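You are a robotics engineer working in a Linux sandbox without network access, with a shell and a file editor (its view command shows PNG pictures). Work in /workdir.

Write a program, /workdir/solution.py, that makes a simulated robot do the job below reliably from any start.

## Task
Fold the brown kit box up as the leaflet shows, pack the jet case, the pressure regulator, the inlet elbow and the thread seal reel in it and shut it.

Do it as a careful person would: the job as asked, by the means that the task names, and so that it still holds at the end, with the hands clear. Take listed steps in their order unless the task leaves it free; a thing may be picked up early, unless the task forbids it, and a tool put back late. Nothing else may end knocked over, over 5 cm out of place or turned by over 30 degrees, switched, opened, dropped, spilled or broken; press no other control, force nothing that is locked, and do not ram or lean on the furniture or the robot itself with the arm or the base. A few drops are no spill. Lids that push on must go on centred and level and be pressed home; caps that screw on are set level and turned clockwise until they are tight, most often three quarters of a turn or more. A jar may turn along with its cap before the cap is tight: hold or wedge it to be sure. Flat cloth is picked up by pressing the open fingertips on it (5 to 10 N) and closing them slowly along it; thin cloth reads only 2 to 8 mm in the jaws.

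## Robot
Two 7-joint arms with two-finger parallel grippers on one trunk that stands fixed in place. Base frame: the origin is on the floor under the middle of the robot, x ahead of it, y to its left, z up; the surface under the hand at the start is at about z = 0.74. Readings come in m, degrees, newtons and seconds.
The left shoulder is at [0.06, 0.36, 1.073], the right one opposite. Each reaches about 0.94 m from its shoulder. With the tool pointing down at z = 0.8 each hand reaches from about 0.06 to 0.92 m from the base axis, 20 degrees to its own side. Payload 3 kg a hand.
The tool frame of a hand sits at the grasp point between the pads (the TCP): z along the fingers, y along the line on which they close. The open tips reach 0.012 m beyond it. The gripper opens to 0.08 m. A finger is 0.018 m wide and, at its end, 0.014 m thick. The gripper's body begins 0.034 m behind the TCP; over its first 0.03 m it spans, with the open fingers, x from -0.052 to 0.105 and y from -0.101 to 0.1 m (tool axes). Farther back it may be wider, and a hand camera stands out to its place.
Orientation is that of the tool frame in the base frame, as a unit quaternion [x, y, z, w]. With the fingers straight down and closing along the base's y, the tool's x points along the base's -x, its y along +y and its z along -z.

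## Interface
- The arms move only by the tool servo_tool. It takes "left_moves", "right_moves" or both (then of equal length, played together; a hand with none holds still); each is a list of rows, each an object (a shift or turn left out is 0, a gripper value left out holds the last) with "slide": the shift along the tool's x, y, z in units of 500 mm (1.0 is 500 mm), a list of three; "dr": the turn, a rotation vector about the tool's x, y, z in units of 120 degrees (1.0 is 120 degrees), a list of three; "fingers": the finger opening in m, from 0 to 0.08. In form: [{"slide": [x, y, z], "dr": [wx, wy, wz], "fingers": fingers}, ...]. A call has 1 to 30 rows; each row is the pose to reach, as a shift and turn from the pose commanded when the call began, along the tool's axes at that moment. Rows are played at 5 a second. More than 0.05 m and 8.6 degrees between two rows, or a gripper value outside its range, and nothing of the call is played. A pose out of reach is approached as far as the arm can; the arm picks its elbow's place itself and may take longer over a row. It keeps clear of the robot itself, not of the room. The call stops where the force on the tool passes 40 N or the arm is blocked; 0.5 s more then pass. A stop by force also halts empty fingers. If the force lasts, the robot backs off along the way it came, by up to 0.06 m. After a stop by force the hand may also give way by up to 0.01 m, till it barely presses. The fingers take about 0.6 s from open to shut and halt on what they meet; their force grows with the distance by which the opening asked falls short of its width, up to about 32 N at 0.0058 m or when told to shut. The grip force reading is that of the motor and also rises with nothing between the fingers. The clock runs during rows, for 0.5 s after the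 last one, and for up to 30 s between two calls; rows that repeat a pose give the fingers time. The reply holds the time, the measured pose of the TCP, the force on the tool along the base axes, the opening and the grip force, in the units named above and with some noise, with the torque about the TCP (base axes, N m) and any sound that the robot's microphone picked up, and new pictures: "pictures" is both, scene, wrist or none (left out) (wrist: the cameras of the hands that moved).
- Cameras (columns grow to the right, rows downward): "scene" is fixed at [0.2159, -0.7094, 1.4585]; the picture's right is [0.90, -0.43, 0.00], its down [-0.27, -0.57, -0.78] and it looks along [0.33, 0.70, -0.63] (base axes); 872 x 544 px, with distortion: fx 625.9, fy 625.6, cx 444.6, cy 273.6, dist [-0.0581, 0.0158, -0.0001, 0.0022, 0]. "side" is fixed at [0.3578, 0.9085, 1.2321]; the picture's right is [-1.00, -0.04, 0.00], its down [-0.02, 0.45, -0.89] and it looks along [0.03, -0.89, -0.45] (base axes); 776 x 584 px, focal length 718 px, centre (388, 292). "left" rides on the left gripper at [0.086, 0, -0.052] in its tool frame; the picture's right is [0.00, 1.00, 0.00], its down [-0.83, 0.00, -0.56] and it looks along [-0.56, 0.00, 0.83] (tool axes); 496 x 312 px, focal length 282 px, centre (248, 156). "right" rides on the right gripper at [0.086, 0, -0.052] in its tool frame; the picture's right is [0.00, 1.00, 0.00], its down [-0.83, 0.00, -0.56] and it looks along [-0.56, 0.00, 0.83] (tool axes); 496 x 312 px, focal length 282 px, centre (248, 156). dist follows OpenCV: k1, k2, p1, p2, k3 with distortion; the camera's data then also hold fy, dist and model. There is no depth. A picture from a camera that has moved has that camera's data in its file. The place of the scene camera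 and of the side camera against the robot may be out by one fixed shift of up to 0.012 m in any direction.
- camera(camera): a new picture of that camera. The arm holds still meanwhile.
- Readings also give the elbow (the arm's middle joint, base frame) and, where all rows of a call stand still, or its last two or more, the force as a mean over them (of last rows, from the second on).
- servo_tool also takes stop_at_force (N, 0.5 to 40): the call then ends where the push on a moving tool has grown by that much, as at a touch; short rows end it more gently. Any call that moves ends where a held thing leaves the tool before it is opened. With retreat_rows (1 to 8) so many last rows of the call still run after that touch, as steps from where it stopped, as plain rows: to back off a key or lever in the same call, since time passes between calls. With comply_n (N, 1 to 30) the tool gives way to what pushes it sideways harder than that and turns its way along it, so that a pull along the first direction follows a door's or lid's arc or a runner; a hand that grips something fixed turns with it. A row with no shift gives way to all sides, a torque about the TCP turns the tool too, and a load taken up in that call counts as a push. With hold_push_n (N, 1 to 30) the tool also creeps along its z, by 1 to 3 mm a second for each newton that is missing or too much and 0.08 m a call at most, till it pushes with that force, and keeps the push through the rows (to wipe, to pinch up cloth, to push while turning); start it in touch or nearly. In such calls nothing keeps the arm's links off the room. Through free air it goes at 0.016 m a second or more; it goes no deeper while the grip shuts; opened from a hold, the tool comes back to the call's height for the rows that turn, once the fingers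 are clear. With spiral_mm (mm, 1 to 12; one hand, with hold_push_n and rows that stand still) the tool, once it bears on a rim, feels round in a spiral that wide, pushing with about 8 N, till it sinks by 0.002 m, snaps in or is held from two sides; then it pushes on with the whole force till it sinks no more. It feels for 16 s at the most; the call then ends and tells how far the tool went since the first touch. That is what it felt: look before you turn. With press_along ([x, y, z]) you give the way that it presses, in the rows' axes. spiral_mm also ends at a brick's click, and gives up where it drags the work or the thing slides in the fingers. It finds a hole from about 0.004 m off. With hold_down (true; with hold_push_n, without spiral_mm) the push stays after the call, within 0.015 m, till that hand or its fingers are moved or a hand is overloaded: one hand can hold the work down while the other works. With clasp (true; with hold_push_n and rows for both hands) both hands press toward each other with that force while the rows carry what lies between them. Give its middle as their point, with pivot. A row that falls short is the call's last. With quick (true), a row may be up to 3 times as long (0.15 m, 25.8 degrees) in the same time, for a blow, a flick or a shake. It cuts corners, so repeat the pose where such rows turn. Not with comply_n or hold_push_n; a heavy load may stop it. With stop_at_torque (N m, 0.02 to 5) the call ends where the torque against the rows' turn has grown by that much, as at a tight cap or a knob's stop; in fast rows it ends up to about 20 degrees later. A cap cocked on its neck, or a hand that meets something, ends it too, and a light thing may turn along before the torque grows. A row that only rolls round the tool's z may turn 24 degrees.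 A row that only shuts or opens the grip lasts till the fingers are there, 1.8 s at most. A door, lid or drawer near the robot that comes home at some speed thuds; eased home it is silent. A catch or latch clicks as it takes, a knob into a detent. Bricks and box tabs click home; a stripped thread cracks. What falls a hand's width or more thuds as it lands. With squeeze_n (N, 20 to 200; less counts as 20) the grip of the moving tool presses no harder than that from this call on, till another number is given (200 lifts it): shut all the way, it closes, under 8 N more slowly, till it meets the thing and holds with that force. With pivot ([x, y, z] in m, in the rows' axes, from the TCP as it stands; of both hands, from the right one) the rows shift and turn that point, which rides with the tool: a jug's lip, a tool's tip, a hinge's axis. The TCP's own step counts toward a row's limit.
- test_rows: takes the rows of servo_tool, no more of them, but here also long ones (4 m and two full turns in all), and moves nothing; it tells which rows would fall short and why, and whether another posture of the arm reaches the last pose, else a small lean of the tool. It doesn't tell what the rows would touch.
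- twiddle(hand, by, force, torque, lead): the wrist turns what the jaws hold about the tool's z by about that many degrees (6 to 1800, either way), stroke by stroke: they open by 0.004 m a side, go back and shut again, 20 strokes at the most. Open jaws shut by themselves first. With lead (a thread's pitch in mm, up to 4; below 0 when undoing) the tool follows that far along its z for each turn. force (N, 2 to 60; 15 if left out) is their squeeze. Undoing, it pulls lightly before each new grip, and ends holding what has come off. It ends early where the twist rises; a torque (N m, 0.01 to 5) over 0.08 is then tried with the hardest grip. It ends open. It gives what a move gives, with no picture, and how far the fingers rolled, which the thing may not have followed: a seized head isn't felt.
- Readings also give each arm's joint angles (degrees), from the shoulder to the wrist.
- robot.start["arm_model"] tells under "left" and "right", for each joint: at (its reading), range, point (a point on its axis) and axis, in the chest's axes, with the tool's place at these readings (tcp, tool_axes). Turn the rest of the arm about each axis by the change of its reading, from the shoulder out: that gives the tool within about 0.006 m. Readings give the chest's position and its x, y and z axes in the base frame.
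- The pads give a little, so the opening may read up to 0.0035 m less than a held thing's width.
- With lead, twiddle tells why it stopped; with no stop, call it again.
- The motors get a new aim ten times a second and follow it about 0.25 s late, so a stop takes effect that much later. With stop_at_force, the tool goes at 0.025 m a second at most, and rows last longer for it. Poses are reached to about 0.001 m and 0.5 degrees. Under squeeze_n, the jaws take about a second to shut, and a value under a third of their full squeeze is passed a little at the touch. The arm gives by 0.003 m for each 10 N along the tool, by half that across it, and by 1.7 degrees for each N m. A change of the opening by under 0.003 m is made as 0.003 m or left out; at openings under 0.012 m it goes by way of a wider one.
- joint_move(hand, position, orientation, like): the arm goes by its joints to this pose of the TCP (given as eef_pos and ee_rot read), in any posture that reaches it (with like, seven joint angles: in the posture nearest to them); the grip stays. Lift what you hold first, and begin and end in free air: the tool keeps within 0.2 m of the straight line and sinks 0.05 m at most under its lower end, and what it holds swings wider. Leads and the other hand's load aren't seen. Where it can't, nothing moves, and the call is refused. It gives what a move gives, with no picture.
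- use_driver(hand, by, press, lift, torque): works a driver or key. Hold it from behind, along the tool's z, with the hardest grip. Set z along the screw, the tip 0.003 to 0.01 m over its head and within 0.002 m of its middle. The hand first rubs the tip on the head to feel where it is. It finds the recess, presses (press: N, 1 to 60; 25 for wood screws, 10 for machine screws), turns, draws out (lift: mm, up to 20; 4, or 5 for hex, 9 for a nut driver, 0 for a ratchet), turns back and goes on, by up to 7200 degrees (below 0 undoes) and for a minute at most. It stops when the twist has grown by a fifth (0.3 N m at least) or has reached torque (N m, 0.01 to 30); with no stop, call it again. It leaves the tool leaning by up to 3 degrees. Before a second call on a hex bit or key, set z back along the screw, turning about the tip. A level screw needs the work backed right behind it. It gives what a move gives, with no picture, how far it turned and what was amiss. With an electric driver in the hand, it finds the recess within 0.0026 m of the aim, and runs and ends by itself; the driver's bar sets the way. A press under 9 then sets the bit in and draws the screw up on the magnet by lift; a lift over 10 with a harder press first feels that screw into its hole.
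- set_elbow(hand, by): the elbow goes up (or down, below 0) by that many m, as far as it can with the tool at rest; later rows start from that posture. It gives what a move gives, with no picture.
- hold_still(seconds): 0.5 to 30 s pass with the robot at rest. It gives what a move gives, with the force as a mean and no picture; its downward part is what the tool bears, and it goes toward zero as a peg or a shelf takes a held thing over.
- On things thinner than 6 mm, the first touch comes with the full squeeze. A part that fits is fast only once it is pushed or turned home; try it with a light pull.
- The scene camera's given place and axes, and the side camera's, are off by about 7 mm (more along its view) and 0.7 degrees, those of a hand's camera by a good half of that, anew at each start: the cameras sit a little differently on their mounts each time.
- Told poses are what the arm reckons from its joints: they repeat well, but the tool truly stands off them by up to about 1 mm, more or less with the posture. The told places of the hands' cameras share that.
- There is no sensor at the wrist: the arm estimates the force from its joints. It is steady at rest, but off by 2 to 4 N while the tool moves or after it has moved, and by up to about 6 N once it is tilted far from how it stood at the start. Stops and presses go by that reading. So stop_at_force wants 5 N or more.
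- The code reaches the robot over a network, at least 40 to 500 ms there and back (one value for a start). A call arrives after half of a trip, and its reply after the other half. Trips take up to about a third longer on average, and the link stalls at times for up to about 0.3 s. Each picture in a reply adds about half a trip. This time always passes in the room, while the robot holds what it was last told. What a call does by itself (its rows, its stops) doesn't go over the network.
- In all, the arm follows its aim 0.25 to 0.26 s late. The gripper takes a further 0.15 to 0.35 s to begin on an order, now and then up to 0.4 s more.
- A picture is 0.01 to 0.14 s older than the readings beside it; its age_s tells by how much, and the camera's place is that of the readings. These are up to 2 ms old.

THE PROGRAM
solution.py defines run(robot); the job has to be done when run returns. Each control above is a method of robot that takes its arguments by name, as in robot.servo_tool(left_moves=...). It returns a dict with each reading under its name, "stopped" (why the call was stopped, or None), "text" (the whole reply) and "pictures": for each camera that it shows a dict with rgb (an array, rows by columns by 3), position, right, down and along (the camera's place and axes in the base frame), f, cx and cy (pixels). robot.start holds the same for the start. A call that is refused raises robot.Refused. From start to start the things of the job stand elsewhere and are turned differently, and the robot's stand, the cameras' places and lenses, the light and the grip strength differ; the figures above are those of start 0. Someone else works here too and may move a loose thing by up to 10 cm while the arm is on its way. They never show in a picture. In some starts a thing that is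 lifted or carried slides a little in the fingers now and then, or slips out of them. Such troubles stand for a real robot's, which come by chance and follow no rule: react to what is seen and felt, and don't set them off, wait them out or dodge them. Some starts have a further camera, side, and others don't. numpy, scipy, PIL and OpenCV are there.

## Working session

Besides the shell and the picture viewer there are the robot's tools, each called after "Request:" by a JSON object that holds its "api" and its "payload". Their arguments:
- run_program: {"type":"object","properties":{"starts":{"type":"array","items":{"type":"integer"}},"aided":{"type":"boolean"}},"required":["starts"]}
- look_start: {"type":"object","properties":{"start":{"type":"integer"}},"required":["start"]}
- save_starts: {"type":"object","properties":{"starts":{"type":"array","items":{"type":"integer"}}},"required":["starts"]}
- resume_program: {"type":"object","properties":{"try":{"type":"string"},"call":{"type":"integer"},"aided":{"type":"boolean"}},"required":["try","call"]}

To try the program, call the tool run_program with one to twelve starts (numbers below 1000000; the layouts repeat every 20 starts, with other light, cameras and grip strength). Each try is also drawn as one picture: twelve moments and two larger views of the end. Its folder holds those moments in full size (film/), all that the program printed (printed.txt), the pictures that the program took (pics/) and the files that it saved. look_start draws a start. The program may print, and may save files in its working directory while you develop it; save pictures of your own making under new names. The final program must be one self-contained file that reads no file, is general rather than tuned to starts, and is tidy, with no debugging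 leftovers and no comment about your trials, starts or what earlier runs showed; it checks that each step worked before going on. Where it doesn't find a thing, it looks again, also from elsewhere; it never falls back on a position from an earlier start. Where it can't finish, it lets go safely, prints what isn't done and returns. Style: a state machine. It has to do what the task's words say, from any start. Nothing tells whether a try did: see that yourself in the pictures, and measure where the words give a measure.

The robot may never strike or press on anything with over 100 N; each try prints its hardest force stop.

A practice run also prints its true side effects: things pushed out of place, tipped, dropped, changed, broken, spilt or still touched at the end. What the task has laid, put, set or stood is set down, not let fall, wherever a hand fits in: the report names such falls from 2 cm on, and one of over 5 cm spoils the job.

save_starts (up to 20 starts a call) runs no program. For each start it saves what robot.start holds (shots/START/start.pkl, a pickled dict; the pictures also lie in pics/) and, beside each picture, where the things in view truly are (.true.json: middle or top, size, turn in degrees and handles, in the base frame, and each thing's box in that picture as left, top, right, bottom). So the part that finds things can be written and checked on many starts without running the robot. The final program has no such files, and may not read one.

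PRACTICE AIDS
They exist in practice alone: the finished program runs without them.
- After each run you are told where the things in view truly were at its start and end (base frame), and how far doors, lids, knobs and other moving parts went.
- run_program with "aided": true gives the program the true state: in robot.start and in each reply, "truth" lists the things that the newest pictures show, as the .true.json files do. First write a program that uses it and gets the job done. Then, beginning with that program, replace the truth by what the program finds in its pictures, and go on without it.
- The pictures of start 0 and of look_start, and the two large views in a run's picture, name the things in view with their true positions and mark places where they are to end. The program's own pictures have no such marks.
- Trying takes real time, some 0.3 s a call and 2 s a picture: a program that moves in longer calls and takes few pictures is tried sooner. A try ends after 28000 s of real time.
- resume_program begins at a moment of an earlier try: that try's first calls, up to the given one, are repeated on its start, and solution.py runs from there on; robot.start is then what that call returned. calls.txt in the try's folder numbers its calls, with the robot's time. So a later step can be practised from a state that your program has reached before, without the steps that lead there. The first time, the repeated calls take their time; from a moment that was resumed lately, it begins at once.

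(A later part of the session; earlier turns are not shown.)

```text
start 47: the program ran to its end; ended at 848 s after 484 calls; force stops 0; side effects: none; picture: runs/078_start47/film.png
truly, at the start (base frame, m): brown kit box middle [0.445, -0.035, 0.741], turned 159.0 degrees; jet case middle [0.309, -0.386, 0.75], turned 76.0 degrees; brown kit box inside top [0.444, -0.036, 0.742], turned 159.0 degrees; pressure regulator middle [0.568, -0.369, 0.751], turned -75.0 degrees; inlet elbow middle [0.436, 0.382, 0.75], turned 148.0 degrees; thread seal reel middle [0.538, 0.215, 0.749], turned 117.0 degrees; brown kit box inner wall middle [0.503, 0.114, 0.741], turned to -0.0 degrees (shut 90.0, open 0.0); brown kit box wall top middle [0.493, 0.088, 0.741], turned to -0.0 degrees (shut 90.0, open 0.0); brown kit box left back ear middle [0.52, -0.175, 0.741], turned to 0.0 degrees (shut 90.0, open 0.0); brown kit box left lid wing middle [0.474, -0.267, 0.741], turned to 0.0 degrees (shut 90.0, open 0.0); brown kit box front wall middle [0.482, 0.062, 0.741], turned to -0.0 degrees (shut 90.0, open 0.0); brown kit box left front ear middle [0.596, 0.018, 0.741], turned to -0.0 degrees (shut 90.0, open 0.0); brown kit box left side middle [0.558, -0.079, 0.741], turned to 0.0 degrees (shut 90.0, open 0.0); brown kit box right front ear middle [0.37, 0.107, 0.741], turned to -0.0 degrees (shut 90.0, open 0.0); leaflet middle [0.807, 0.03, 0.873], turned -93.0 degrees; brown kit box back wall middle [0.407, -0.131, 0.741], turned to -0.0 degrees (shut 90.0, open 0.0)
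truly, at the end (base frame, m): brown kit box middle [0.496, 0.062, 0.741], turned 179.0 degrees; jet case middle [0.451, 0.085, 0.752], turned 1.0 degrees; brown kit box inside top [0.496, 0.061, 0.742], turned 179.0 degrees; pressure regulator middle [0.538, 0.08, 0.753], turned 179.0 degrees; inlet elbow middle [0.454, 0.031, 0.753], turned 87.0 degrees; thread seal reel middle [0.531, 0.029, 0.751], turned 87.0 degrees; brown kit box wall top middle [0.497, 0.138, 0.792], turned to 87.3 degrees (shut 90.0, open 0.0); brown kit box front wall middle [0.497, 0.14, 0.767], turned to 89.4 degrees (shut 90.0, open 0.0); brown kit box lid flap middle [0.497, 0.13, 0.772], turned to 87.6 degrees (shut 90.0, open 0.0); brown kit box right front ear middle [0.43, 0.139, 0.767], turned to 89.6 degrees (shut 90.0, open 0.0); brown kit box inner wall middle [0.497, 0.134, 0.767], turned to 91.8 degrees (shut 90.0, open 0.0); brown kit box left front ear middle [0.564, 0.136, 0.767], turned to 89.6 degrees (shut 90.0, open 0.0); brown kit box lid middle [0.496, 0.056, 0.792], turned to 92.1 degrees (shut 90.0, open 0.0)
truly, parts that move: brown kit box inner wall turns from 90 (shut) to 0 (open) degrees: -0 at the start, -0 to 109.6 on the way, 91.8 at the end; brown kit box wall top turns from 90 (shut) to 0 (open) degrees: -0 at the start, -0 to 98.1 on the way, 87.3 at the end; brown kit box left back ear turns from 90 (shut) to 0 (open) degrees: 0 at the start, -45.5 to 155.8 on the way, 89.5 at the end; brown kit box left lid wing turns from 90 (shut) to 0 (open) degrees: 0 at the start, 0 to 172 on the way, 97.2 at the end; brown kit box front wall turns from 90 (shut) to 0 (open) degrees: -0 at the start, -0.2 to 90.1 on the way, 89.4 at the end; brown kit box left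 front ear turns from 90 (shut) to 0 (open) degrees: -0 at the start, -45.1 to 155.5 on the way, 89.6 at the end; brown kit box left side turns from 90 (shut) to 0 (open) degrees: 0 at the start, 0 to 155.8 on the way, 89.1 at the end; brown kit box right front ear turns from 90 (shut) to 0 (open) degrees: -0 at the start, -29.9 to 156.3 on the way, 89.6 at the end
The box is folded, packed and shut.

start 48: the program ran to its end; ended at 892 s after 494 calls; force stops 1, the hardest at 40 N; side effects: none; picture: runs/078_start48/film.png
truly, at the start (base frame, m): brown kit box middle [0.614, -0.14, 0.741], turned 8.0 degrees; jet case middle [0.697, -0.546, 0.75], turned -36.0 degrees; brown kit box inside top [0.614, -0.138, 0.742], turned 8.0 degrees; pressure regulator middle [0.489, -0.471, 0.751], turned 28.0 degrees; inlet elbow middle [0.569, 0.208, 0.75], turned -142.0 degrees; thread seal reel middle [0.818, 0.146, 0.749], turned 125.0 degrees; brown kit box left front ear middle [0.509, -0.261, 0.741], turned to -0.0 degrees (shut 90.0, open 0.0); brown kit box inner wall middle [0.637, -0.297, 0.741], turned to -0.0 degrees (shut 90.0, open 0.0); brown kit box wall top middle [0.633, -0.27, 0.741], turned to -0.0 degrees (shut 90.0, open 0.0); brown kit box front wall middle [0.629, -0.242, 0.741], turned to -0.0 degrees (shut 90.0, open 0.0); brown kit box left lid wing middle [0.474, 0.048, 0.741], turned to 0.0 degrees (shut 90.0, open 0.0); brown kit box left back ear middle [0.479, -0.055, 0.741], turned to 0.0 degrees (shut 90.0, open 0.0); brown kit box left side middle [0.493, -0.157, 0.741], turned to 0.0 degrees (shut 90.0, open 0.0); brown kit box lid middle [0.585, 0.061, 0.741], turned to 0.0 degrees (shut 90.0, open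 0.0); brown kit box right front ear middle [0.749, -0.226, 0.741], turned to -0.0 degrees (shut 90.0, open 0.0); brown kit box lid flap middle [0.571, 0.154, 0.741], turned to 0.0 degrees (shut 90.0, open 0.0)
truly, at the end (base frame, m): brown kit box middle [0.546, -0.054, 0.741], turned -1.0 degrees; jet case middle [0.501, -0.075, 0.752], turned -2.0 degrees; brown kit box inside top [0.546, -0.052, 0.742], turned -1.0 degrees; pressure regulator middle [0.588, -0.078, 0.753], turned -1.0 degrees; inlet elbow middle [0.506, -0.014, 0.753], turned 179.0 degrees; thread seal reel middle [0.585, -0.015, 0.751], turned 64.0 degrees; brown kit box wall top middle [0.545, -0.129, 0.792], turned to 89.3 degrees (shut 90.0, open 0.0); brown kit box left front ear middle [0.477, -0.128, 0.767], turned to 89.6 degrees (shut 90.0, open 0.0); brown kit box front wall middle [0.544, -0.132, 0.767], turned to 89.4 degrees (shut 90.0, open 0.0); brown kit box inner wall middle [0.545, -0.126, 0.767], turned to 89.8 degrees (shut 90.0, open 0.0); brown kit box lid flap middle [0.545, -0.122, 0.771], turned to 87.7 degrees (shut 90.0, open 0.0); brown kit box right front ear middle [0.611, -0.131, 0.766], turned to 89.6 degrees (shut 90.0, open 0.0)
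truly, parts that move: brown kit box left front ear turns from 90 (shut) to 0 (open) degrees: -0 at the start, -70 to 156.1 on the way, 89.6 at the end; brown kit box inner wall turns from 90 (shut) to 0 (open) degrees: -0 at the start, -0 to 109 on the way, 89.8 at the end; brown kit box wall top turns from 90 (shut) to 0 (open) degrees: -0 at the start, -0 to 98.2 on the way, 89.3 at the end; brown kit box front wall turns from 90 (shut) to 0 (open) degrees: -0 at the start, -0.2 to 89.9 on the way, 89.4 at the end; brown kit box left lid wing turns from 90 (shut) to 0 (open) degrees: 0 at the start, 0 to 170.4 on the way, 96.3 at the end; brown kit box left back ear turns from 90 (shut) to 0 (open) degrees: 0 at the start, -70.2 to 156.1 on the way, 89.4 at the end; brown kit box left side turns from 90 (shut) to 0 (open) degrees: 0 at the start, 0 to 162.9 on the way, 89.2 at the end; brown kit box lid turns from 90 (shut) to 0 (open) degrees: 0 at the start, -4 to 92.1 on the way, 92.1 at the end
packing: stopped in row 19 (right hand): the held thing left the tool; the commanded pose is now the measured one
The box is folded, packed and shut.

start 49: the program ran to its end; ended at 1051 s after 491 calls; force stops 0; side effects: none; picture: runs/078_start49/film.png
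truly, at the start (base frame, m): brown kit box middle [0.631, -0.043, 0.741], turned 21.0 degrees; jet case middle [0.503, -0.292, 0.75], turned -107.0 degrees; brown kit box inside top [0.631, -0.042, 0.742], turned 21.0 degrees; pressure regulator middle [0.718, -0.318, 0.751], turned -6.0 degrees; inlet elbow middle [0.501, 0.358, 0.75], turned 65.0 degrees; thread seal reel middle [0.634, 0.318, 0.749], turned -111.0 degrees; brown kit box lid flap middle [0.526, 0.235, 0.741], turned to 0.0 degrees (shut 90.0, open 0.0); brown kit box lid middle [0.559, 0.146, 0.741], turned to 0.0 degrees (shut 90.0, open 0.0); brown kit box right lid wing middle [0.663, 0.189, 0.741], turned to 0.0 degrees (shut 90.0, open 0.0); brown kit box left front ear middle [0.555, -0.184, 0.741], turned to -0.0 degrees (shut 90.0, open 0.0); brown kit box left lid wing middle [0.454, 0.11, 0.741], turned to 0.0 degrees (shut 90.0, open 0.0); brown kit box back wall middle [0.594, 0.053, 0.741], turned to -0.0 degrees (shut 90.0, open 0.0); brown kit box inner wall middle [0.688, -0.192, 0.741], turned to -0.0 degrees (shut 90.0, open 0.0); brown kit box wall top middle [0.678, -0.166, 0.741], turned to -0.0 degrees (shut 90.0, open 0.0); brown kit box front wall middle [0.668, -0.14, 0.741], turned to -0.0 degrees (shut 90.0, open 0.0); brown kit box left side middle [0.517, -0.086, 0.741], turned to 0.0 degrees (shut 90.0, open 0.0)
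truly, at the end (base frame, m): brown kit box middle [0.553, -0.062, 0.741], turned 0.0 degrees; jet case middle [0.507, -0.083, 0.752], turned 180.0 degrees; brown kit box inside top [0.553, -0.06, 0.742], turned 0.0 degrees; pressure regulator middle [0.596, -0.081, 0.753], turned 1.0 degrees; inlet elbow middle [0.512, -0.023, 0.753], turned -1.0 degrees; thread seal reel middle [0.591, -0.021, 0.751], turned -141.0 degrees; brown kit box wall top middle [0.553, -0.137, 0.792], turned to 90.3 degrees (shut 90.0, open 0.0); brown kit box left front ear middle [0.486, -0.138, 0.767], turned to 89.6 degrees (shut 90.0, open 0.0); brown kit box front wall middle [0.553, -0.14, 0.767], turned to 89.4 degrees (shut 90.0, open 0.0); brown kit box lid flap middle [0.553, -0.13, 0.773], turned to 88.1 degrees (shut 90.0, open 0.0); brown kit box inner wall middle [0.553, -0.134, 0.767], turned to 88.9 degrees (shut 90.0, open 0.0); brown kit box right front ear middle [0.62, -0.137, 0.766], turned to 89.6 degrees (shut 90.0, open 0.0); brown kit box lid middle [0.553, -0.055, 0.793], turned to 91.5 degrees (shut 90.0, open 0.0); brown kit box left lid wing middle [0.463, -0.06, 0.774], turned to 97.6 degrees (shut 90.0, open 0.0)
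truly, parts that move: brown kit box lid flap turns from 90 (shut) to 0 (open) degrees: 0 at the start, -0.2 to 104.1 on the way, 88.1 at the end; brown kit box lid turns from 90 (shut) to 0 (open) degrees: 0 at the start, -4.5 to 91.5 on the way, 91.5 at the end; brown kit box right lid wing turns from 90 (shut) to 0 (open) degrees: 0 at the start, 0 to 168.6 on the way, 97.1 at the end; brown kit box left front ear turns from 90 (shut) to 0 (open) degrees: -0 at the start, -53.3 to 155.5 on the way, 89.6 at the end; brown kit box left lid wing turns from 90 (shut) to 0 (open) degrees: 0 at the start, 0 to 170.1 on the way, 97.6 at the end; brown kit box back wall turns from 90 (shut) to 0 (open) degrees: -0 at the start, -0.9 to 90.5 on the way, 87.5 at the end; brown kit box inner wall turns from 90 (shut) to 0 (open) degrees: -0 at the start, -0 to 104.3 on the way, 88.9 at the end; brown kit box wall top turns from 90 (shut) to 0 (open) degrees: -0 at the start, -0 to 98.2 on the way, 90.3 at the end
The box is folded, packed and shut.

start 50: the program ran to its end; ended at 881 s after 505 calls; force stops 0; side effects: none; picture: runs/078_start50/film.png
truly, at the start (base frame, m): brown kit box middle [0.592, -0.036, 0.741], turned 31.0 degrees; jet case middle [0.696, -0.349, 0.75], turned 170.0 degrees; brown kit box inside top [0.592, -0.034, 0.742], turned 31.0 degrees; pressure regulator middle [0.547, -0.353, 0.751], turned -10.0 degrees; inlet elbow middle [0.49, 0.46, 0.75], turned 79.0 degrees; thread seal reel middle [0.587, 0.353, 0.749], turned -93.0 degrees; brown kit box right lid wing middle [0.58, 0.198, 0.741], turned to 0.0 degrees (shut 90.0, open 0.0); brown kit box right back ear middle [0.642, 0.115, 0.741], turned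 to 0.0 degrees (shut 90.0, open 0.0); brown kit box left front ear middle [0.543, -0.188, 0.741], turned to -0.0 degrees (shut 90.0, open 0.0); brown kit box lid middle [0.487, 0.137, 0.741], turned to 0.0 degrees (shut 90.0, open 0.0); brown kit box left side middle [0.489, -0.099, 0.741], turned to 0.0 degrees (shut 90.0, open 0.0); brown kit box back wall middle [0.538, 0.053, 0.741], turned to -0.0 degrees (shut 90.0, open 0.0); brown kit box front wall middle [0.646, -0.124, 0.741], turned to -0.0 degrees (shut 90.0, open 0.0); brown kit box wall top middle [0.661, -0.148, 0.741], turned to -0.0 degrees (shut 90.0, open 0.0); leaflet middle [0.888, 0.149, 0.873], turned -80.0 degrees; brown kit box inner wall middle [0.676, -0.171, 0.741], turned to -0.0 degrees (shut 90.0, open 0.0)
truly, at the end (base frame, m): brown kit box middle [0.546, -0.05, 0.741], turned 1.0 degrees; jet case middle [0.503, -0.072, 0.752], turned -178.0 degrees; brown kit box inside top [0.546, -0.049, 0.742], turned 1.0 degrees; pressure regulator middle [0.59, -0.071, 0.753], turned 0.0 degrees; inlet elbow middle [0.507, -0.012, 0.753], turned 0.0 degrees; thread seal reel middle [0.583, -0.011, 0.751], turned -124.0 degrees; brown kit box wall top middle [0.547, -0.126, 0.792], turned to 87.9 degrees (shut 90.0, open 0.0); brown kit box left front ear middle [0.48, -0.127, 0.766], turned to 89.6 degrees (shut 90.0, open 0.0); brown kit box front wall middle [0.547, -0.129, 0.767], turned to 89.4 degrees (shut 90.0, open 0.0); brown kit box lid flap middle [0.547, -0.119, 0.772], turned to 87.7 degrees (shut 90.0, open 0.0); brown kit box inner wall middle [0.547, -0.123, 0.767], turned to 91.2 degrees (shut 90.0, open 0.0); brown kit box right front ear middle [0.615, -0.125, 0.767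], turned to 89.6 degrees (shut 90.0, open 0.0)
truly, parts that move: brown kit box right lid wing turns from 90 (shut) to 0 (open) degrees: 0 at the start, 0 to 168.3 on the way, 94.3 at the end; brown kit box right back ear turns from 90 (shut) to 0 (open) degrees: 0 at the start, -42.5 to 155.4 on the way, 89.4 at the end; brown kit box left front ear turns from 90 (shut) to 0 (open) degrees: -0 at the start, -62.9 to 156.3 on the way, 89.6 at the end; brown kit box lid turns from 90 (shut) to 0 (open) degrees: 0 at the start, -4.5 to 92 on the way, 92 at the end; brown kit box left side turns from 90 (shut) to 0 (open) degrees: 0 at the start, 0 to 161.1 on the way, 89.8 at the end; brown kit box back wall turns from 90 (shut) to 0 (open) degrees: -0 at the start, -0.3 to 90.5 on the way, 87.6 at the end; brown kit box front wall turns from 90 (shut) to 0 (open) degrees: -0 at the start, -0.2 to 90.2 on the way, 89.4 at the end; brown kit box wall top turns from 90 (shut) to 0 (open) degrees: -0 at the start, -0 to 98.1 on the way, 87.9 at the end
The box is folded, packed and shut.

start 53: the program ran to its end; ended at 869 s after 490 calls; force stops 0; side effects: none; picture: runs/078_start53/film.png
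truly, at the start (base frame, m): brown kit box middle [0.565, -0.047, 0.741], turned 10.0 degrees; jet case middle [0.357, -0.238, 0.75], turned 70.0 degrees; brown kit box inside top [0.565, -0.045, 0.742], turned 10.0 degrees; pressure regulator middle [0.691, -0.398, 0.751], turned 170.0 degrees; inlet elbow middle [0.355, 0.31, 0.75], turned 160.0 degrees; thread seal reel middle [0.546, 0.339, 0.749], turned 58.0 degrees; brown kit box left front ear middle [0.463, -0.171, 0.741], turned to -0.0 degrees (shut 90.0, open 0.0); brown kit box inner wall middle [0.593, -0.204, 0.741], turned to -0.0 degrees (shut 90.0, open 0.0); brown kit box wall top middle [0.588, -0.176, 0.741], turned to -0.0 degrees (shut 90.0, open 0.0); brown kit box front wall middle [0.583, -0.149, 0.741], turned to -0.0 degrees (shut 90.0, open 0.0); brown kit box left side middle [0.445, -0.068, 0.741], turned to 0.0 degrees (shut 90.0, open 0.0); brown kit box right lid wing middle [0.639, 0.175, 0.741], turned to 0.0 degrees (shut 90.0, open 0.0); brown kit box right front ear middle [0.703, -0.128, 0.741], turned to -0.0 degrees (shut 90.0, open 0.0); brown kit box lid middle [0.53, 0.153, 0.741], turned to 0.0 degrees (shut 90.0, open 0.0); brown kit box lid flap middle [0.513, 0.246, 0.741], turned to 0.0 degrees (shut 90.0, open 0.0); brown kit box right back ear middle [0.666, 0.076, 0.741], turned to 0.0 degrees (shut 90.0, open 0.0)
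truly, at the end (base frame, m): brown kit box middle [0.527, -0.056, 0.741], turned 1.0 degrees; jet case middle [0.483, -0.079, 0.752], turned 1.0 degrees; brown kit box inside top [0.527, -0.055, 0.742], turned 1.0 degrees; pressure regulator middle [0.572, -0.076, 0.753], turned -179.0 degrees; inlet elbow middle [0.486, -0.023, 0.753], turned 93.0 degrees; thread seal reel middle [0.563, -0.019, 0.751], turned 28.0 degrees; brown kit box wall top middle [0.529, -0.132, 0.792], turned to 89.6 degrees (shut 90.0, open 0.0); brown kit box left front ear middle [0.462, -0.133, 0.767], turned to 89.6 degrees (shut 90.0, open 0.0); brown kit box front wall middle [0.529, -0.135, 0.767], turned to 89.4 degrees (shut 90.0, open 0.0); brown kit box inner wall middle [0.529, -0.128, 0.767], turned to 89.6 degrees (shut 90.0, open 0.0); brown kit box lid flap middle [0.529, -0.124, 0.77], turned to 87.2 degrees (shut 90.0, open 0.0); brown kit box right front ear middle [0.596, -0.13, 0.766], turned to 89.6 degrees (shut 90.0, open 0.0); brown kit box lid middle [0.527, -0.05, 0.792], turned to 92.6 degrees (shut 90.0, open 0.0)
truly, parts that move: brown kit box left front ear turns from 90 (shut) to 0 (open) degrees: -0 at the start, -54.3 to 156.1 on the way, 89.6 at the end; brown kit box inner wall turns from 90 (shut) to 0 (open) degrees: -0 at the start, -0 to 106.7 on the way, 89.6 at the end; brown kit box wall top turns from 90 (shut) to 0 (open) degrees: -0 at the start, -0 to 98.5 on the way, 89.6 at the end; brown kit box front wall turns from 90 (shut) to 0 (open) degrees: -0 at the start, -0.2 to 90 on the way, 89.4 at the end; brown kit box left side turns from 90 (shut) to 0 (open) degrees: 0 at the start, 0 to 158.5 on the way, 89.2 at the end; brown kit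 box right lid wing turns from 90 (shut) to 0 (open) degrees: 0 at the start, 0 to 169.2 on the way, 94.8 at the end; brown kit box right front ear turns from 90 (shut) to 0 (open) degrees: -0 at the start, -57.7 to 156.2 on the way, 89.6 at the end; brown kit box lid turns from 90 (shut) to 0 (open) degrees: 0 at the start, -4.4 to 92.6 on the way, 92.6 at the end
The box is folded, packed and shut.

start 54: the program ran to its end; ended at 1138 s after 528 calls; force stops 0; side effects: none; picture: runs/078_start54/film.png
truly, at the start (base frame, m): brown kit box middle [0.578, -0.192, 0.741], turned 19.0 degrees; jet case middle [0.452, -0.441, 0.75], turned 110.0 degrees; brown kit box inside top [0.577, -0.19, 0.742], turned 19.0 degrees; pressure regulator middle [0.715, -0.462, 0.751], turned 143.0 degrees; inlet elbow middle [0.508, 0.286, 0.75], turned 84.0 degrees; thread seal reel middle [0.57, 0.185, 0.749], turned 36.0 degrees; brown kit box left front ear middle [0.497, -0.33, 0.741], turned to -0.0 degrees (shut 90.0, open 0.0); brown kit box inner wall middle [0.63, -0.342, 0.741], turned to -0.0 degrees (shut 90.0, open 0.0); brown kit box left side middle [0.463, -0.232, 0.741], turned to 0.0 degrees (shut 90.0, open 0.0); brown kit box wall top middle [0.621, -0.316, 0.741], turned to -0.0 degrees (shut 90.0, open 0.0); brown kit box front wall middle [0.612, -0.29, 0.741], turned to -0.0 degrees (shut 90.0, open 0.0); brown kit box left lid wing middle [0.405, -0.034, 0.741], turned to 0.0 degrees (shut 90.0, open 0.0); brown kit box lid flap middle [0.48, 0.089, 0.741], turned to 0.0 degrees (shut 90.0, open 0.0); brown kit box lid middle [0.511, 0.0, 0.741], turned to 0.0 degrees (shut 90.0, open 0.0); brown kit box left back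 ear middle [0.429, -0.134, 0.741], turned to 0.0 degrees (shut 90.0, open 0.0); brown kit box back wall middle [0.544, -0.094, 0.741], turned to -0.0 degrees (shut 90.0, open 0.0)
truly, at the end (base frame, m): brown kit box middle [0.544, -0.057, 0.741], turned 1.0 degrees; jet case middle [0.498, -0.079, 0.752], turned 1.0 degrees; brown kit box inside top [0.544, -0.055, 0.742], turned 1.0 degrees; pressure regulator middle [0.588, -0.077, 0.753], turned -179.0 degrees; inlet elbow middle [0.503, -0.021, 0.753], turned 0.0 degrees; thread seal reel middle [0.58, -0.02, 0.751], turned 7.0 degrees; brown kit box wall top middle [0.545, -0.132, 0.791], turned to 95.4 degrees (shut 90.0, open 0.0); brown kit box left front ear middle [0.478, -0.133, 0.767], turned to 89.6 degrees (shut 90.0, open 0.0); brown kit box front wall middle [0.545, -0.135, 0.767], turned to 89.5 degrees (shut 90.0, open 0.0); brown kit box lid flap middle [0.545, -0.125, 0.771], turned to 87.5 degrees (shut 90.0, open 0.0); brown kit box inner wall middle [0.545, -0.129, 0.766], turned to 83.7 degrees (shut 90.0, open 0.0); brown kit box right front ear middle [0.612, -0.131, 0.766], turned to 89.6 degrees (shut 90.0, open 0.0)
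truly, parts that move: brown kit box left front ear turns from 90 (shut) to 0 (open) degrees: -0 at the start, -64.7 to 156.7 on the way, 89.6 at the end; brown kit box inner wall turns from 90 (shut) to 0 (open) degrees: -0 at the start, -0 to 108.4 on the way, 83.7 at the end; brown kit box left side turns from 90 (shut) to 0 (open) degrees: 0 at the start, 0 to 161.1 on the way, 89.8 at the end; brown kit box wall top turns from 90 (shut) to 0 (open) degrees: -0 at the start, -0 to 97.9 on the way, 95.4 at the end; brown kit box front wall turns from 90 (shut) to 0 (open) degrees: -0 at the start, -0.2 to 90 on the way, 89.5 at the end; brown kit box left lid wing turns from 90 (shut) to 0 (open) degrees: 0 at the start, 0 to 171.2 on the way, 98.2 at the end; brown kit box lid flap turns from 90 (shut) to 0 (open) degrees: 0 at the start, -0.2 to 110.6 on the way, 87.5 at the end; brown kit box lid turns from 90 (shut) to 0 (open) degrees: 0 at the start, -4.3 to 92.2 on the way, 92.2 at the end
locking the front wall: the tabs have not clicked home
The box is folded, packed and shut.

start 55: the program ran to its end; ended at 934 s after 425 calls; force stops 0; side effects: kit box back is still touched; picture: runs/078_start55/film.png
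truly, at the start (base frame, m): brown kit box middle [0.543, -0.072, 0.741], turned -7.0 degrees; jet case middle [0.657, -0.434, 0.75], turned 100.0 degrees; brown kit box inside top [0.543, -0.07, 0.742], turned -7.0 degrees; pressure regulator middle [0.645, -0.342, 0.751], turned -18.0 degrees; inlet elbow middle [0.392, 0.084, 0.75], turned 145.0 degrees; thread seal reel middle [0.749, 0.295, 0.749], turned -157.0 degrees; brown kit box inner wall middle [0.524, -0.23, 0.741], turned to -0.0 degrees (shut 90.0, open 0.0); brown kit box wall top middle [0.527, -0.203, 0.741], turned to -0.0 degrees (shut 90.0, open 0.0); brown kit box left front ear middle [0.41, -0.161, 0.741], turned to -0.0 degrees (shut 90.0, open 0.0); brown kit box front wall middle [0.53, -0.175, 0.741], turned to -0.0 degrees (shut 90.0, open 0.0); brown kit box lid flap middle [0.578, 0.223, 0.741], turned to 0.0 degrees (shut 90.0, open 0.0); brown kit box lid middle [0.567, 0.129, 0.741], turned to 0.0 degrees (shut 90.0, open 0.0); brown kit box right lid wing middle [0.678, 0.119, 0.741], turned to 0.0 degrees (shut 90.0, open 0.0); brown kit box right front ear middle [0.651, -0.19, 0.741], turned to -0.0 degrees (shut 90.0, open 0.0); brown kit box left lid wing middle [0.456, 0.146, 0.741], turned to 0.0 degrees (shut 90.0, open 0.0); brown kit box back wall middle [0.555, 0.031, 0.741], turned to -0.0 degrees (shut 90.0, open 0.0)
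truly, at the end (base frame, m): brown kit box middle [0.528, -0.058, 0.741], turned 1.0 degrees; jet case middle [0.657, -0.434, 0.75], turned 100.0 degrees; brown kit box inside top [0.528, -0.057, 0.742], turned 1.0 degrees; pressure regulator middle [0.557, -0.402, 0.751], turned 0.0 degrees; inlet elbow middle [0.428, 0.382, 0.75], turned 179.0 degrees; thread seal reel middle [0.749, 0.295, 0.749], turned -157.0 degrees; brown kit box back wall middle [0.527, 0.045, 0.741], turned to -0.1 degrees (shut 90.0, open 0.0); brown kit box lid middle [0.525, 0.144, 0.741], turned to 0.2 degrees (shut 90.0, open 0.0); brown kit box right back ear middle [0.596, 0.018, 0.766], turned to 89.7 degrees (shut 90.0, open 0.0); brown kit box left back ear middle [0.458, 0.016, 0.767], turned to 89.9 degrees (shut 90.0, open 0.0); brown kit box inner wall middle [0.53, -0.196, 0.778], turned to 1.7 degrees (shut 90.0, open 0.0); brown kit box wall top middle [0.53, -0.187, 0.752], turned to 60.4 degrees (shut 90.0, open 0.0); brown kit box right lid wing middle [0.637, 0.149, 0.741], turned to 0.2 degrees (shut 90.0, open 0.0); brown kit box left lid wing middle [0.413, 0.146, 0.741], turned to 0.2 degrees (shut 90.0, open 0.0); brown kit box front wall middle [0.53, -0.161, 0.745], turned to 9.0 degrees (shut 90.0, open 0.0); brown kit box right side middle [0.625, -0.057, 0.767], turned to 89.8 degrees (shut 90.0, open 0.0)
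truly, parts that move: brown kit box inner wall turns from 90 (shut) to 0 (open) degrees: -0 at the start, -0 to 9.6 on the way, 1.7 at the end; brown kit box wall top turns from 90 (shut) to 0 (open) degrees: -0 at the start, -0 to 103.7 on the way, 60.4 at the end; brown kit box left front ear turns from 90 (shut) to 0 (open) degrees: -0 at the start, -53.3 to 156.5 on the way, 90.3 at the end; brown kit box front wall turns from 90 (shut) to 0 (open) degrees: -0 at the start, -0.2 to 24.6 on the way, 9 at the end; brown kit box lid flap turns from 90 (shut) to 0 (open) degrees: 0 at the start, 0 to 0.3 on the way, 0.1 at the end; brown kit box lid turns from 90 (shut) to 0 (open) degrees: 0 at the start, -0.1 to 0.3 on the way, 0.2 at the end; brown kit box right lid wing turns from 90 (shut) to 0 (open) degrees: 0 at the start, 0 to 0.2 on the way, 0.2 at the end; brown kit box right front ear turns from 90 (shut) to 0 (open) degrees: -0 at the start, -50 to 156 on the way, 89.9 at the end
the front wall: the front wall does not come up
the front wall: the front wall does not come up
the front wall: the front wall does not come up
the front wall: the front wall does not come up
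the front wall: the front wall does not come up
stopped by harness ['front_wall', 'front_wall', 'front_wall', 'front_wall', 'front_wall', 'front_wall']

start 56: the program ran to its end; ended at 981 s after 549 calls; force stops 0; side effects: kit box back is still touched; picture: runs/078_start56/film.png
truly, at the start (base frame, m): brown kit box middle [0.467, -0.168, 0.741], turned 25.0 degrees; jet case middle [0.713, -0.358, 0.75], turned 146.0 degrees; brown kit box inside top [0.466, -0.167, 0.742], turned 25.0 degrees; pressure regulator middle [0.499, -0.486, 0.751], turned -175.0 degrees; inlet elbow middle [0.413, 0.229, 0.75], turned -116.0 degrees; thread seal reel middle [0.628, 0.341, 0.749], turned -111.0 degrees; brown kit box right lid wing middle [0.483, 0.066, 0.741], turned to 0.0 degrees (shut 90.0, open 0.0); brown kit box right back ear middle [0.534, -0.024, 0.741], turned to 0.0 degrees (shut 90.0, open 0.0); brown kit box inner wall middle [0.533, -0.313, 0.741], turned to -0.0 degrees (shut 90.0, open 0.0); brown kit box wall top middle [0.522, -0.288, 0.741], turned to -0.0 degrees (shut 90.0, open 0.0); brown kit box lid middle [0.382, 0.016, 0.741], turned to -0.0 degrees (shut 90.0, open 0.0); brown kit box front wall middle [0.51, -0.262, 0.741], turned to -0.0 degrees (shut 90.0, open 0.0); brown kit box right side middle [0.577, -0.117, 0.741], turned to 0.0 degrees (shut 90.0, open 0.0); brown kit box back wall middle [0.424, -0.074, 0.741], turned to -0.0 degrees (shut 90.0, open 0.0); brown kit box left front ear middle [0.4, -0.314, 0.741], turned to -0.0 degrees (shut 90.0, open 0.0); leaflet middle [0.815, 0.005, 0.873], turned -87.0 degrees
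truly, at the end (base frame, m): brown kit box middle [0.495, -0.058, 0.741], turned 2.0 degrees; jet case middle [0.713, -0.358, 0.75], turned 146.0 degrees; brown kit box inside top [0.495, -0.057, 0.742], turned 2.0 degrees; pressure regulator middle [0.499, -0.486, 0.751], turned -175.0 degrees; inlet elbow middle [0.428, 0.382, 0.75], turned -89.0 degrees; thread seal reel middle [0.626, 0.382, 0.749], turned -81.0 degrees; brown kit box back wall middle [0.492, 0.045, 0.741], turned to -0.0 degrees (shut 90.0, open 0.0); brown kit box inner wall middle [0.498, -0.178, 0.81], turned to 2.9 degrees (shut 90.0, open 0.0); brown kit box wall top middle [0.498, -0.169, 0.784], turned to 17.5 degrees (shut 90.0, open 0.0); brown kit box lid middle [0.489, 0.144, 0.741], turned to 0.2 degrees (shut 90.0, open 0.0); brown kit box right back ear middle [0.561, 0.019, 0.766], turned to 90.0 degrees (shut 90.0, open 0.0); brown kit box left back ear middle [0.424, 0.015, 0.766], turned to 89.8 degrees (shut 90.0, open 0.0); brown kit box front wall middle [0.497, -0.152, 0.761], turned to 51.4 degrees (shut 90.0, open 0.0); brown kit box right front ear middle [0.564, -0.132, 0.766], turned to 90.0 degrees (shut 90.0, open 0.0); brown kit box left front ear middle [0.43, -0.135, 0.766], turned to 90.0 degrees (shut 90.0, open 0.0); brown kit box right lid wing middle [0.601, 0.151, 0.741], turned to 0.2 degrees (shut 90.0, open 0.0)
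truly, parts that move: brown kit box right lid wing turns from 90 (shut) to 0 (open) degrees: 0 at the start, 0 to 0.2 on the way, 0.2 at the end; brown kit box right back ear turns from 90 (shut) to 0 (open) degrees: 0 at the start, -52.1 to 156.1 on the way, 90 at the end; brown kit box inner wall turns from 90 (shut) to 0 (open) degrees: -0 at the start, -0 to 6.6 on the way, 2.9 at the end; brown kit box wall top turns from 90 (shut) to 0 (open) degrees: -0 at the start, -0 to 27.4 on the way, 17.5 at the end; brown kit box lid turns from 90 (shut) to 0 (open) degrees: -0 at the start, -0 to 1.7 on the way, 0.2 at the end; brown kit box front wall turns from 90 (shut) to 0 (open) degrees: -0 at the start, -0.2 to 90.5 on the way, 51.4 at the end; brown kit box right side turns from 90 (shut) to 0 (open) degrees: 0 at the start, 0 to 157.6 on the way, 90.1 at the end; brown kit box back wall turns from 90 (shut) to 0 (open) degrees: -0 at the start, -2.4 to 0.1 on the way, -0 at the end
the front wall: the front wall does not come up
the front wall: the front wall does not come up
the front wall: the front wall does not come up
the front wall: the front wall does not come up
the front wall: the front wall does not come up
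stopped by harness ['front_wall', 'front_wall', 'front_wall', 'front_wall', 'front_wall', 'front_wall']

start 57: the program ran to its end; ended at 932 s after 498 calls; force stops 0; side effects: none; picture: runs/078_start57/film.png
truly, at the start (base frame, m): brown kit box middle [0.475, -0.196, 0.741], turned -25.0 degrees; jet case middle [0.56, -0.473, 0.75], turned 93.0 degrees; brown kit box inside top [0.476, -0.195, 0.742], turned -25.0 degrees; pressure regulator middle [0.607, -0.561, 0.751], turned -167.0 degrees; inlet elbow middle [0.399, 0.144, 0.75], turned -82.0 degrees; thread seal reel middle [0.547, 0.18, 0.749], turned -111.0 degrees; brown kit box left lid wing middle [0.461, 0.038, 0.741], turned to 0.0 degrees (shut 90.0, open 0.0); brown kit box lid middle [0.561, -0.013, 0.741], turned to 0.0 degrees (shut 90.0, open 0.0); brown kit box lid flap middle [0.601, 0.073, 0.741], turned to 0.0 degrees (shut 90.0, open 0.0); brown kit box left back ear middle [0.409, -0.052, 0.741], turned to 0.0 degrees (shut 90.0, open 0.0); brown kit box back wall middle [0.519, -0.102, 0.741], turned to -0.0 degrees (shut 90.0, open 0.0); brown kit box right lid wing middle [0.663, -0.057, 0.741], turned to 0.0 degrees (shut 90.0, open 0.0); brown kit box right front ear middle [0.541, -0.342, 0.741], turned to -0.0 degrees (shut 90.0, open 0.0); brown kit box inner wall middle [0.408, -0.341, 0.741], turned to -0.0 degrees (shut 90.0, open 0.0); brown kit box wall top middle [0.42, -0.315, 0.741], turned to -0.0 degrees (shut 90.0, open 0.0); brown kit box front wall middle [0.432, -0.29, 0.741], turned to -0.0 degrees (shut 90.0, open 0.0)
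truly, at the end (base frame, m): brown kit box middle [0.483, -0.056, 0.741], turned 1.0 degrees; jet case middle [0.438, -0.079, 0.752], turned -1.0 degrees; brown kit box inside top [0.483, -0.054, 0.742], turned 1.0 degrees; pressure regulator middle [0.526, -0.078, 0.753], turned -179.0 degrees; inlet elbow middle [0.442, -0.021, 0.753], turned 180.0 degrees; thread seal reel middle [0.518, -0.02, 0.751], turned -141.0 degrees; brown kit box wall top middle [0.484, -0.131, 0.792], turned to 89.3 degrees (shut 90.0, open 0.0); brown kit box front wall middle [0.484, -0.134, 0.767], turned to 89.4 degrees (shut 90.0, open 0.0); brown kit box lid flap middle [0.484, -0.124, 0.771], turned to 87.6 degrees (shut 90.0, open 0.0); brown kit box inner wall middle [0.484, -0.128, 0.767], turned to 89.9 degrees (shut 90.0, open 0.0); brown kit box left front ear middle [0.417, -0.132, 0.767], turned to 89.6 degrees (shut 90.0, open 0.0); brown kit box right front ear middle [0.552, -0.13, 0.767], turned to 89.6 degrees (shut 90.0, open 0.0); brown kit box lid middle [0.483, -0.049, 0.792], turned to 92.1 degrees (shut 90.0, open 0.0)
truly, parts that move: brown kit box left lid wing turns from 90 (shut) to 0 (open) degrees: 0 at the start, 0 to 170.7 on the way, 97.1 at the end; brown kit box lid turns from 90 (shut) to 0 (open) degrees: 0 at the start, -4.2 to 92.1 on the way, 92.1 at the end; brown kit box lid flap turns from 90 (shut) to 0 (open) degrees: 0 at the start, -0.2 to 104.4 on the way, 87.6 at the end; brown kit box left back ear turns from 90 (shut) to 0 (open) degrees: 0 at the start, -64 to 156.2 on the way, 89.4 at the end; brown kit box back wall turns from 90 (shut) to 0 (open) degrees: -0 at the start, -0.5 to 90.5 on the way, 87.6 at the end; brown kit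 box right lid wing turns from 90 (shut) to 0 (open) degrees: 0 at the start, 0 to 172 on the way, 98.2 at the end; brown kit box right front ear turns from 90 (shut) to 0 (open) degrees: -0 at the start, -52.2 to 155.8 on the way, 89.6 at the end; brown kit box inner wall turns from 90 (shut) to 0 (open) degrees: -0 at the start, -0 to 108.5 on the way, 89.9 at the end
making room: the inlet elbow is not between the fingers
The box is folded, packed and shut.
```

```bash
cd /workdir && ls && wc -l p*.py
```

```text
build.py
cl.sh
dev.py
e1.py
e2.py
e3.py
e4.py
e5.py
e6.py
e7.py
e8.py
ed.py
f1.py
f10.py
f11.py
f12.py
f13.py
f14.py
f2.py
f3.py
f4.py
f5.py
f6.py
f7.py
f8.py
f9.py
fv.py
ik.py
kin.py
lay.py
lg.sh
lib0.py
lib1.py
mock.py
mont.py
p1_base.py
p2_model.py
p3_vision.py
p4_site.py
p5_arms.py
p6_job.py
pics
runs
sh.sh
shots
sm.py
solution.py
start0
t1.py
t2.py
t3.py
t4.py
t5.py
t6.py
t7.py
t8.py
t9.py
tmp
util.py
x1.py
x2.py
x3.py
x4.py
   63 p1_base.py
  108 p2_model.py
  195 p3_vision.py
  196 p4_site.py
  194 p5_arms.py
  811 p6_job.py
 1567 total
```

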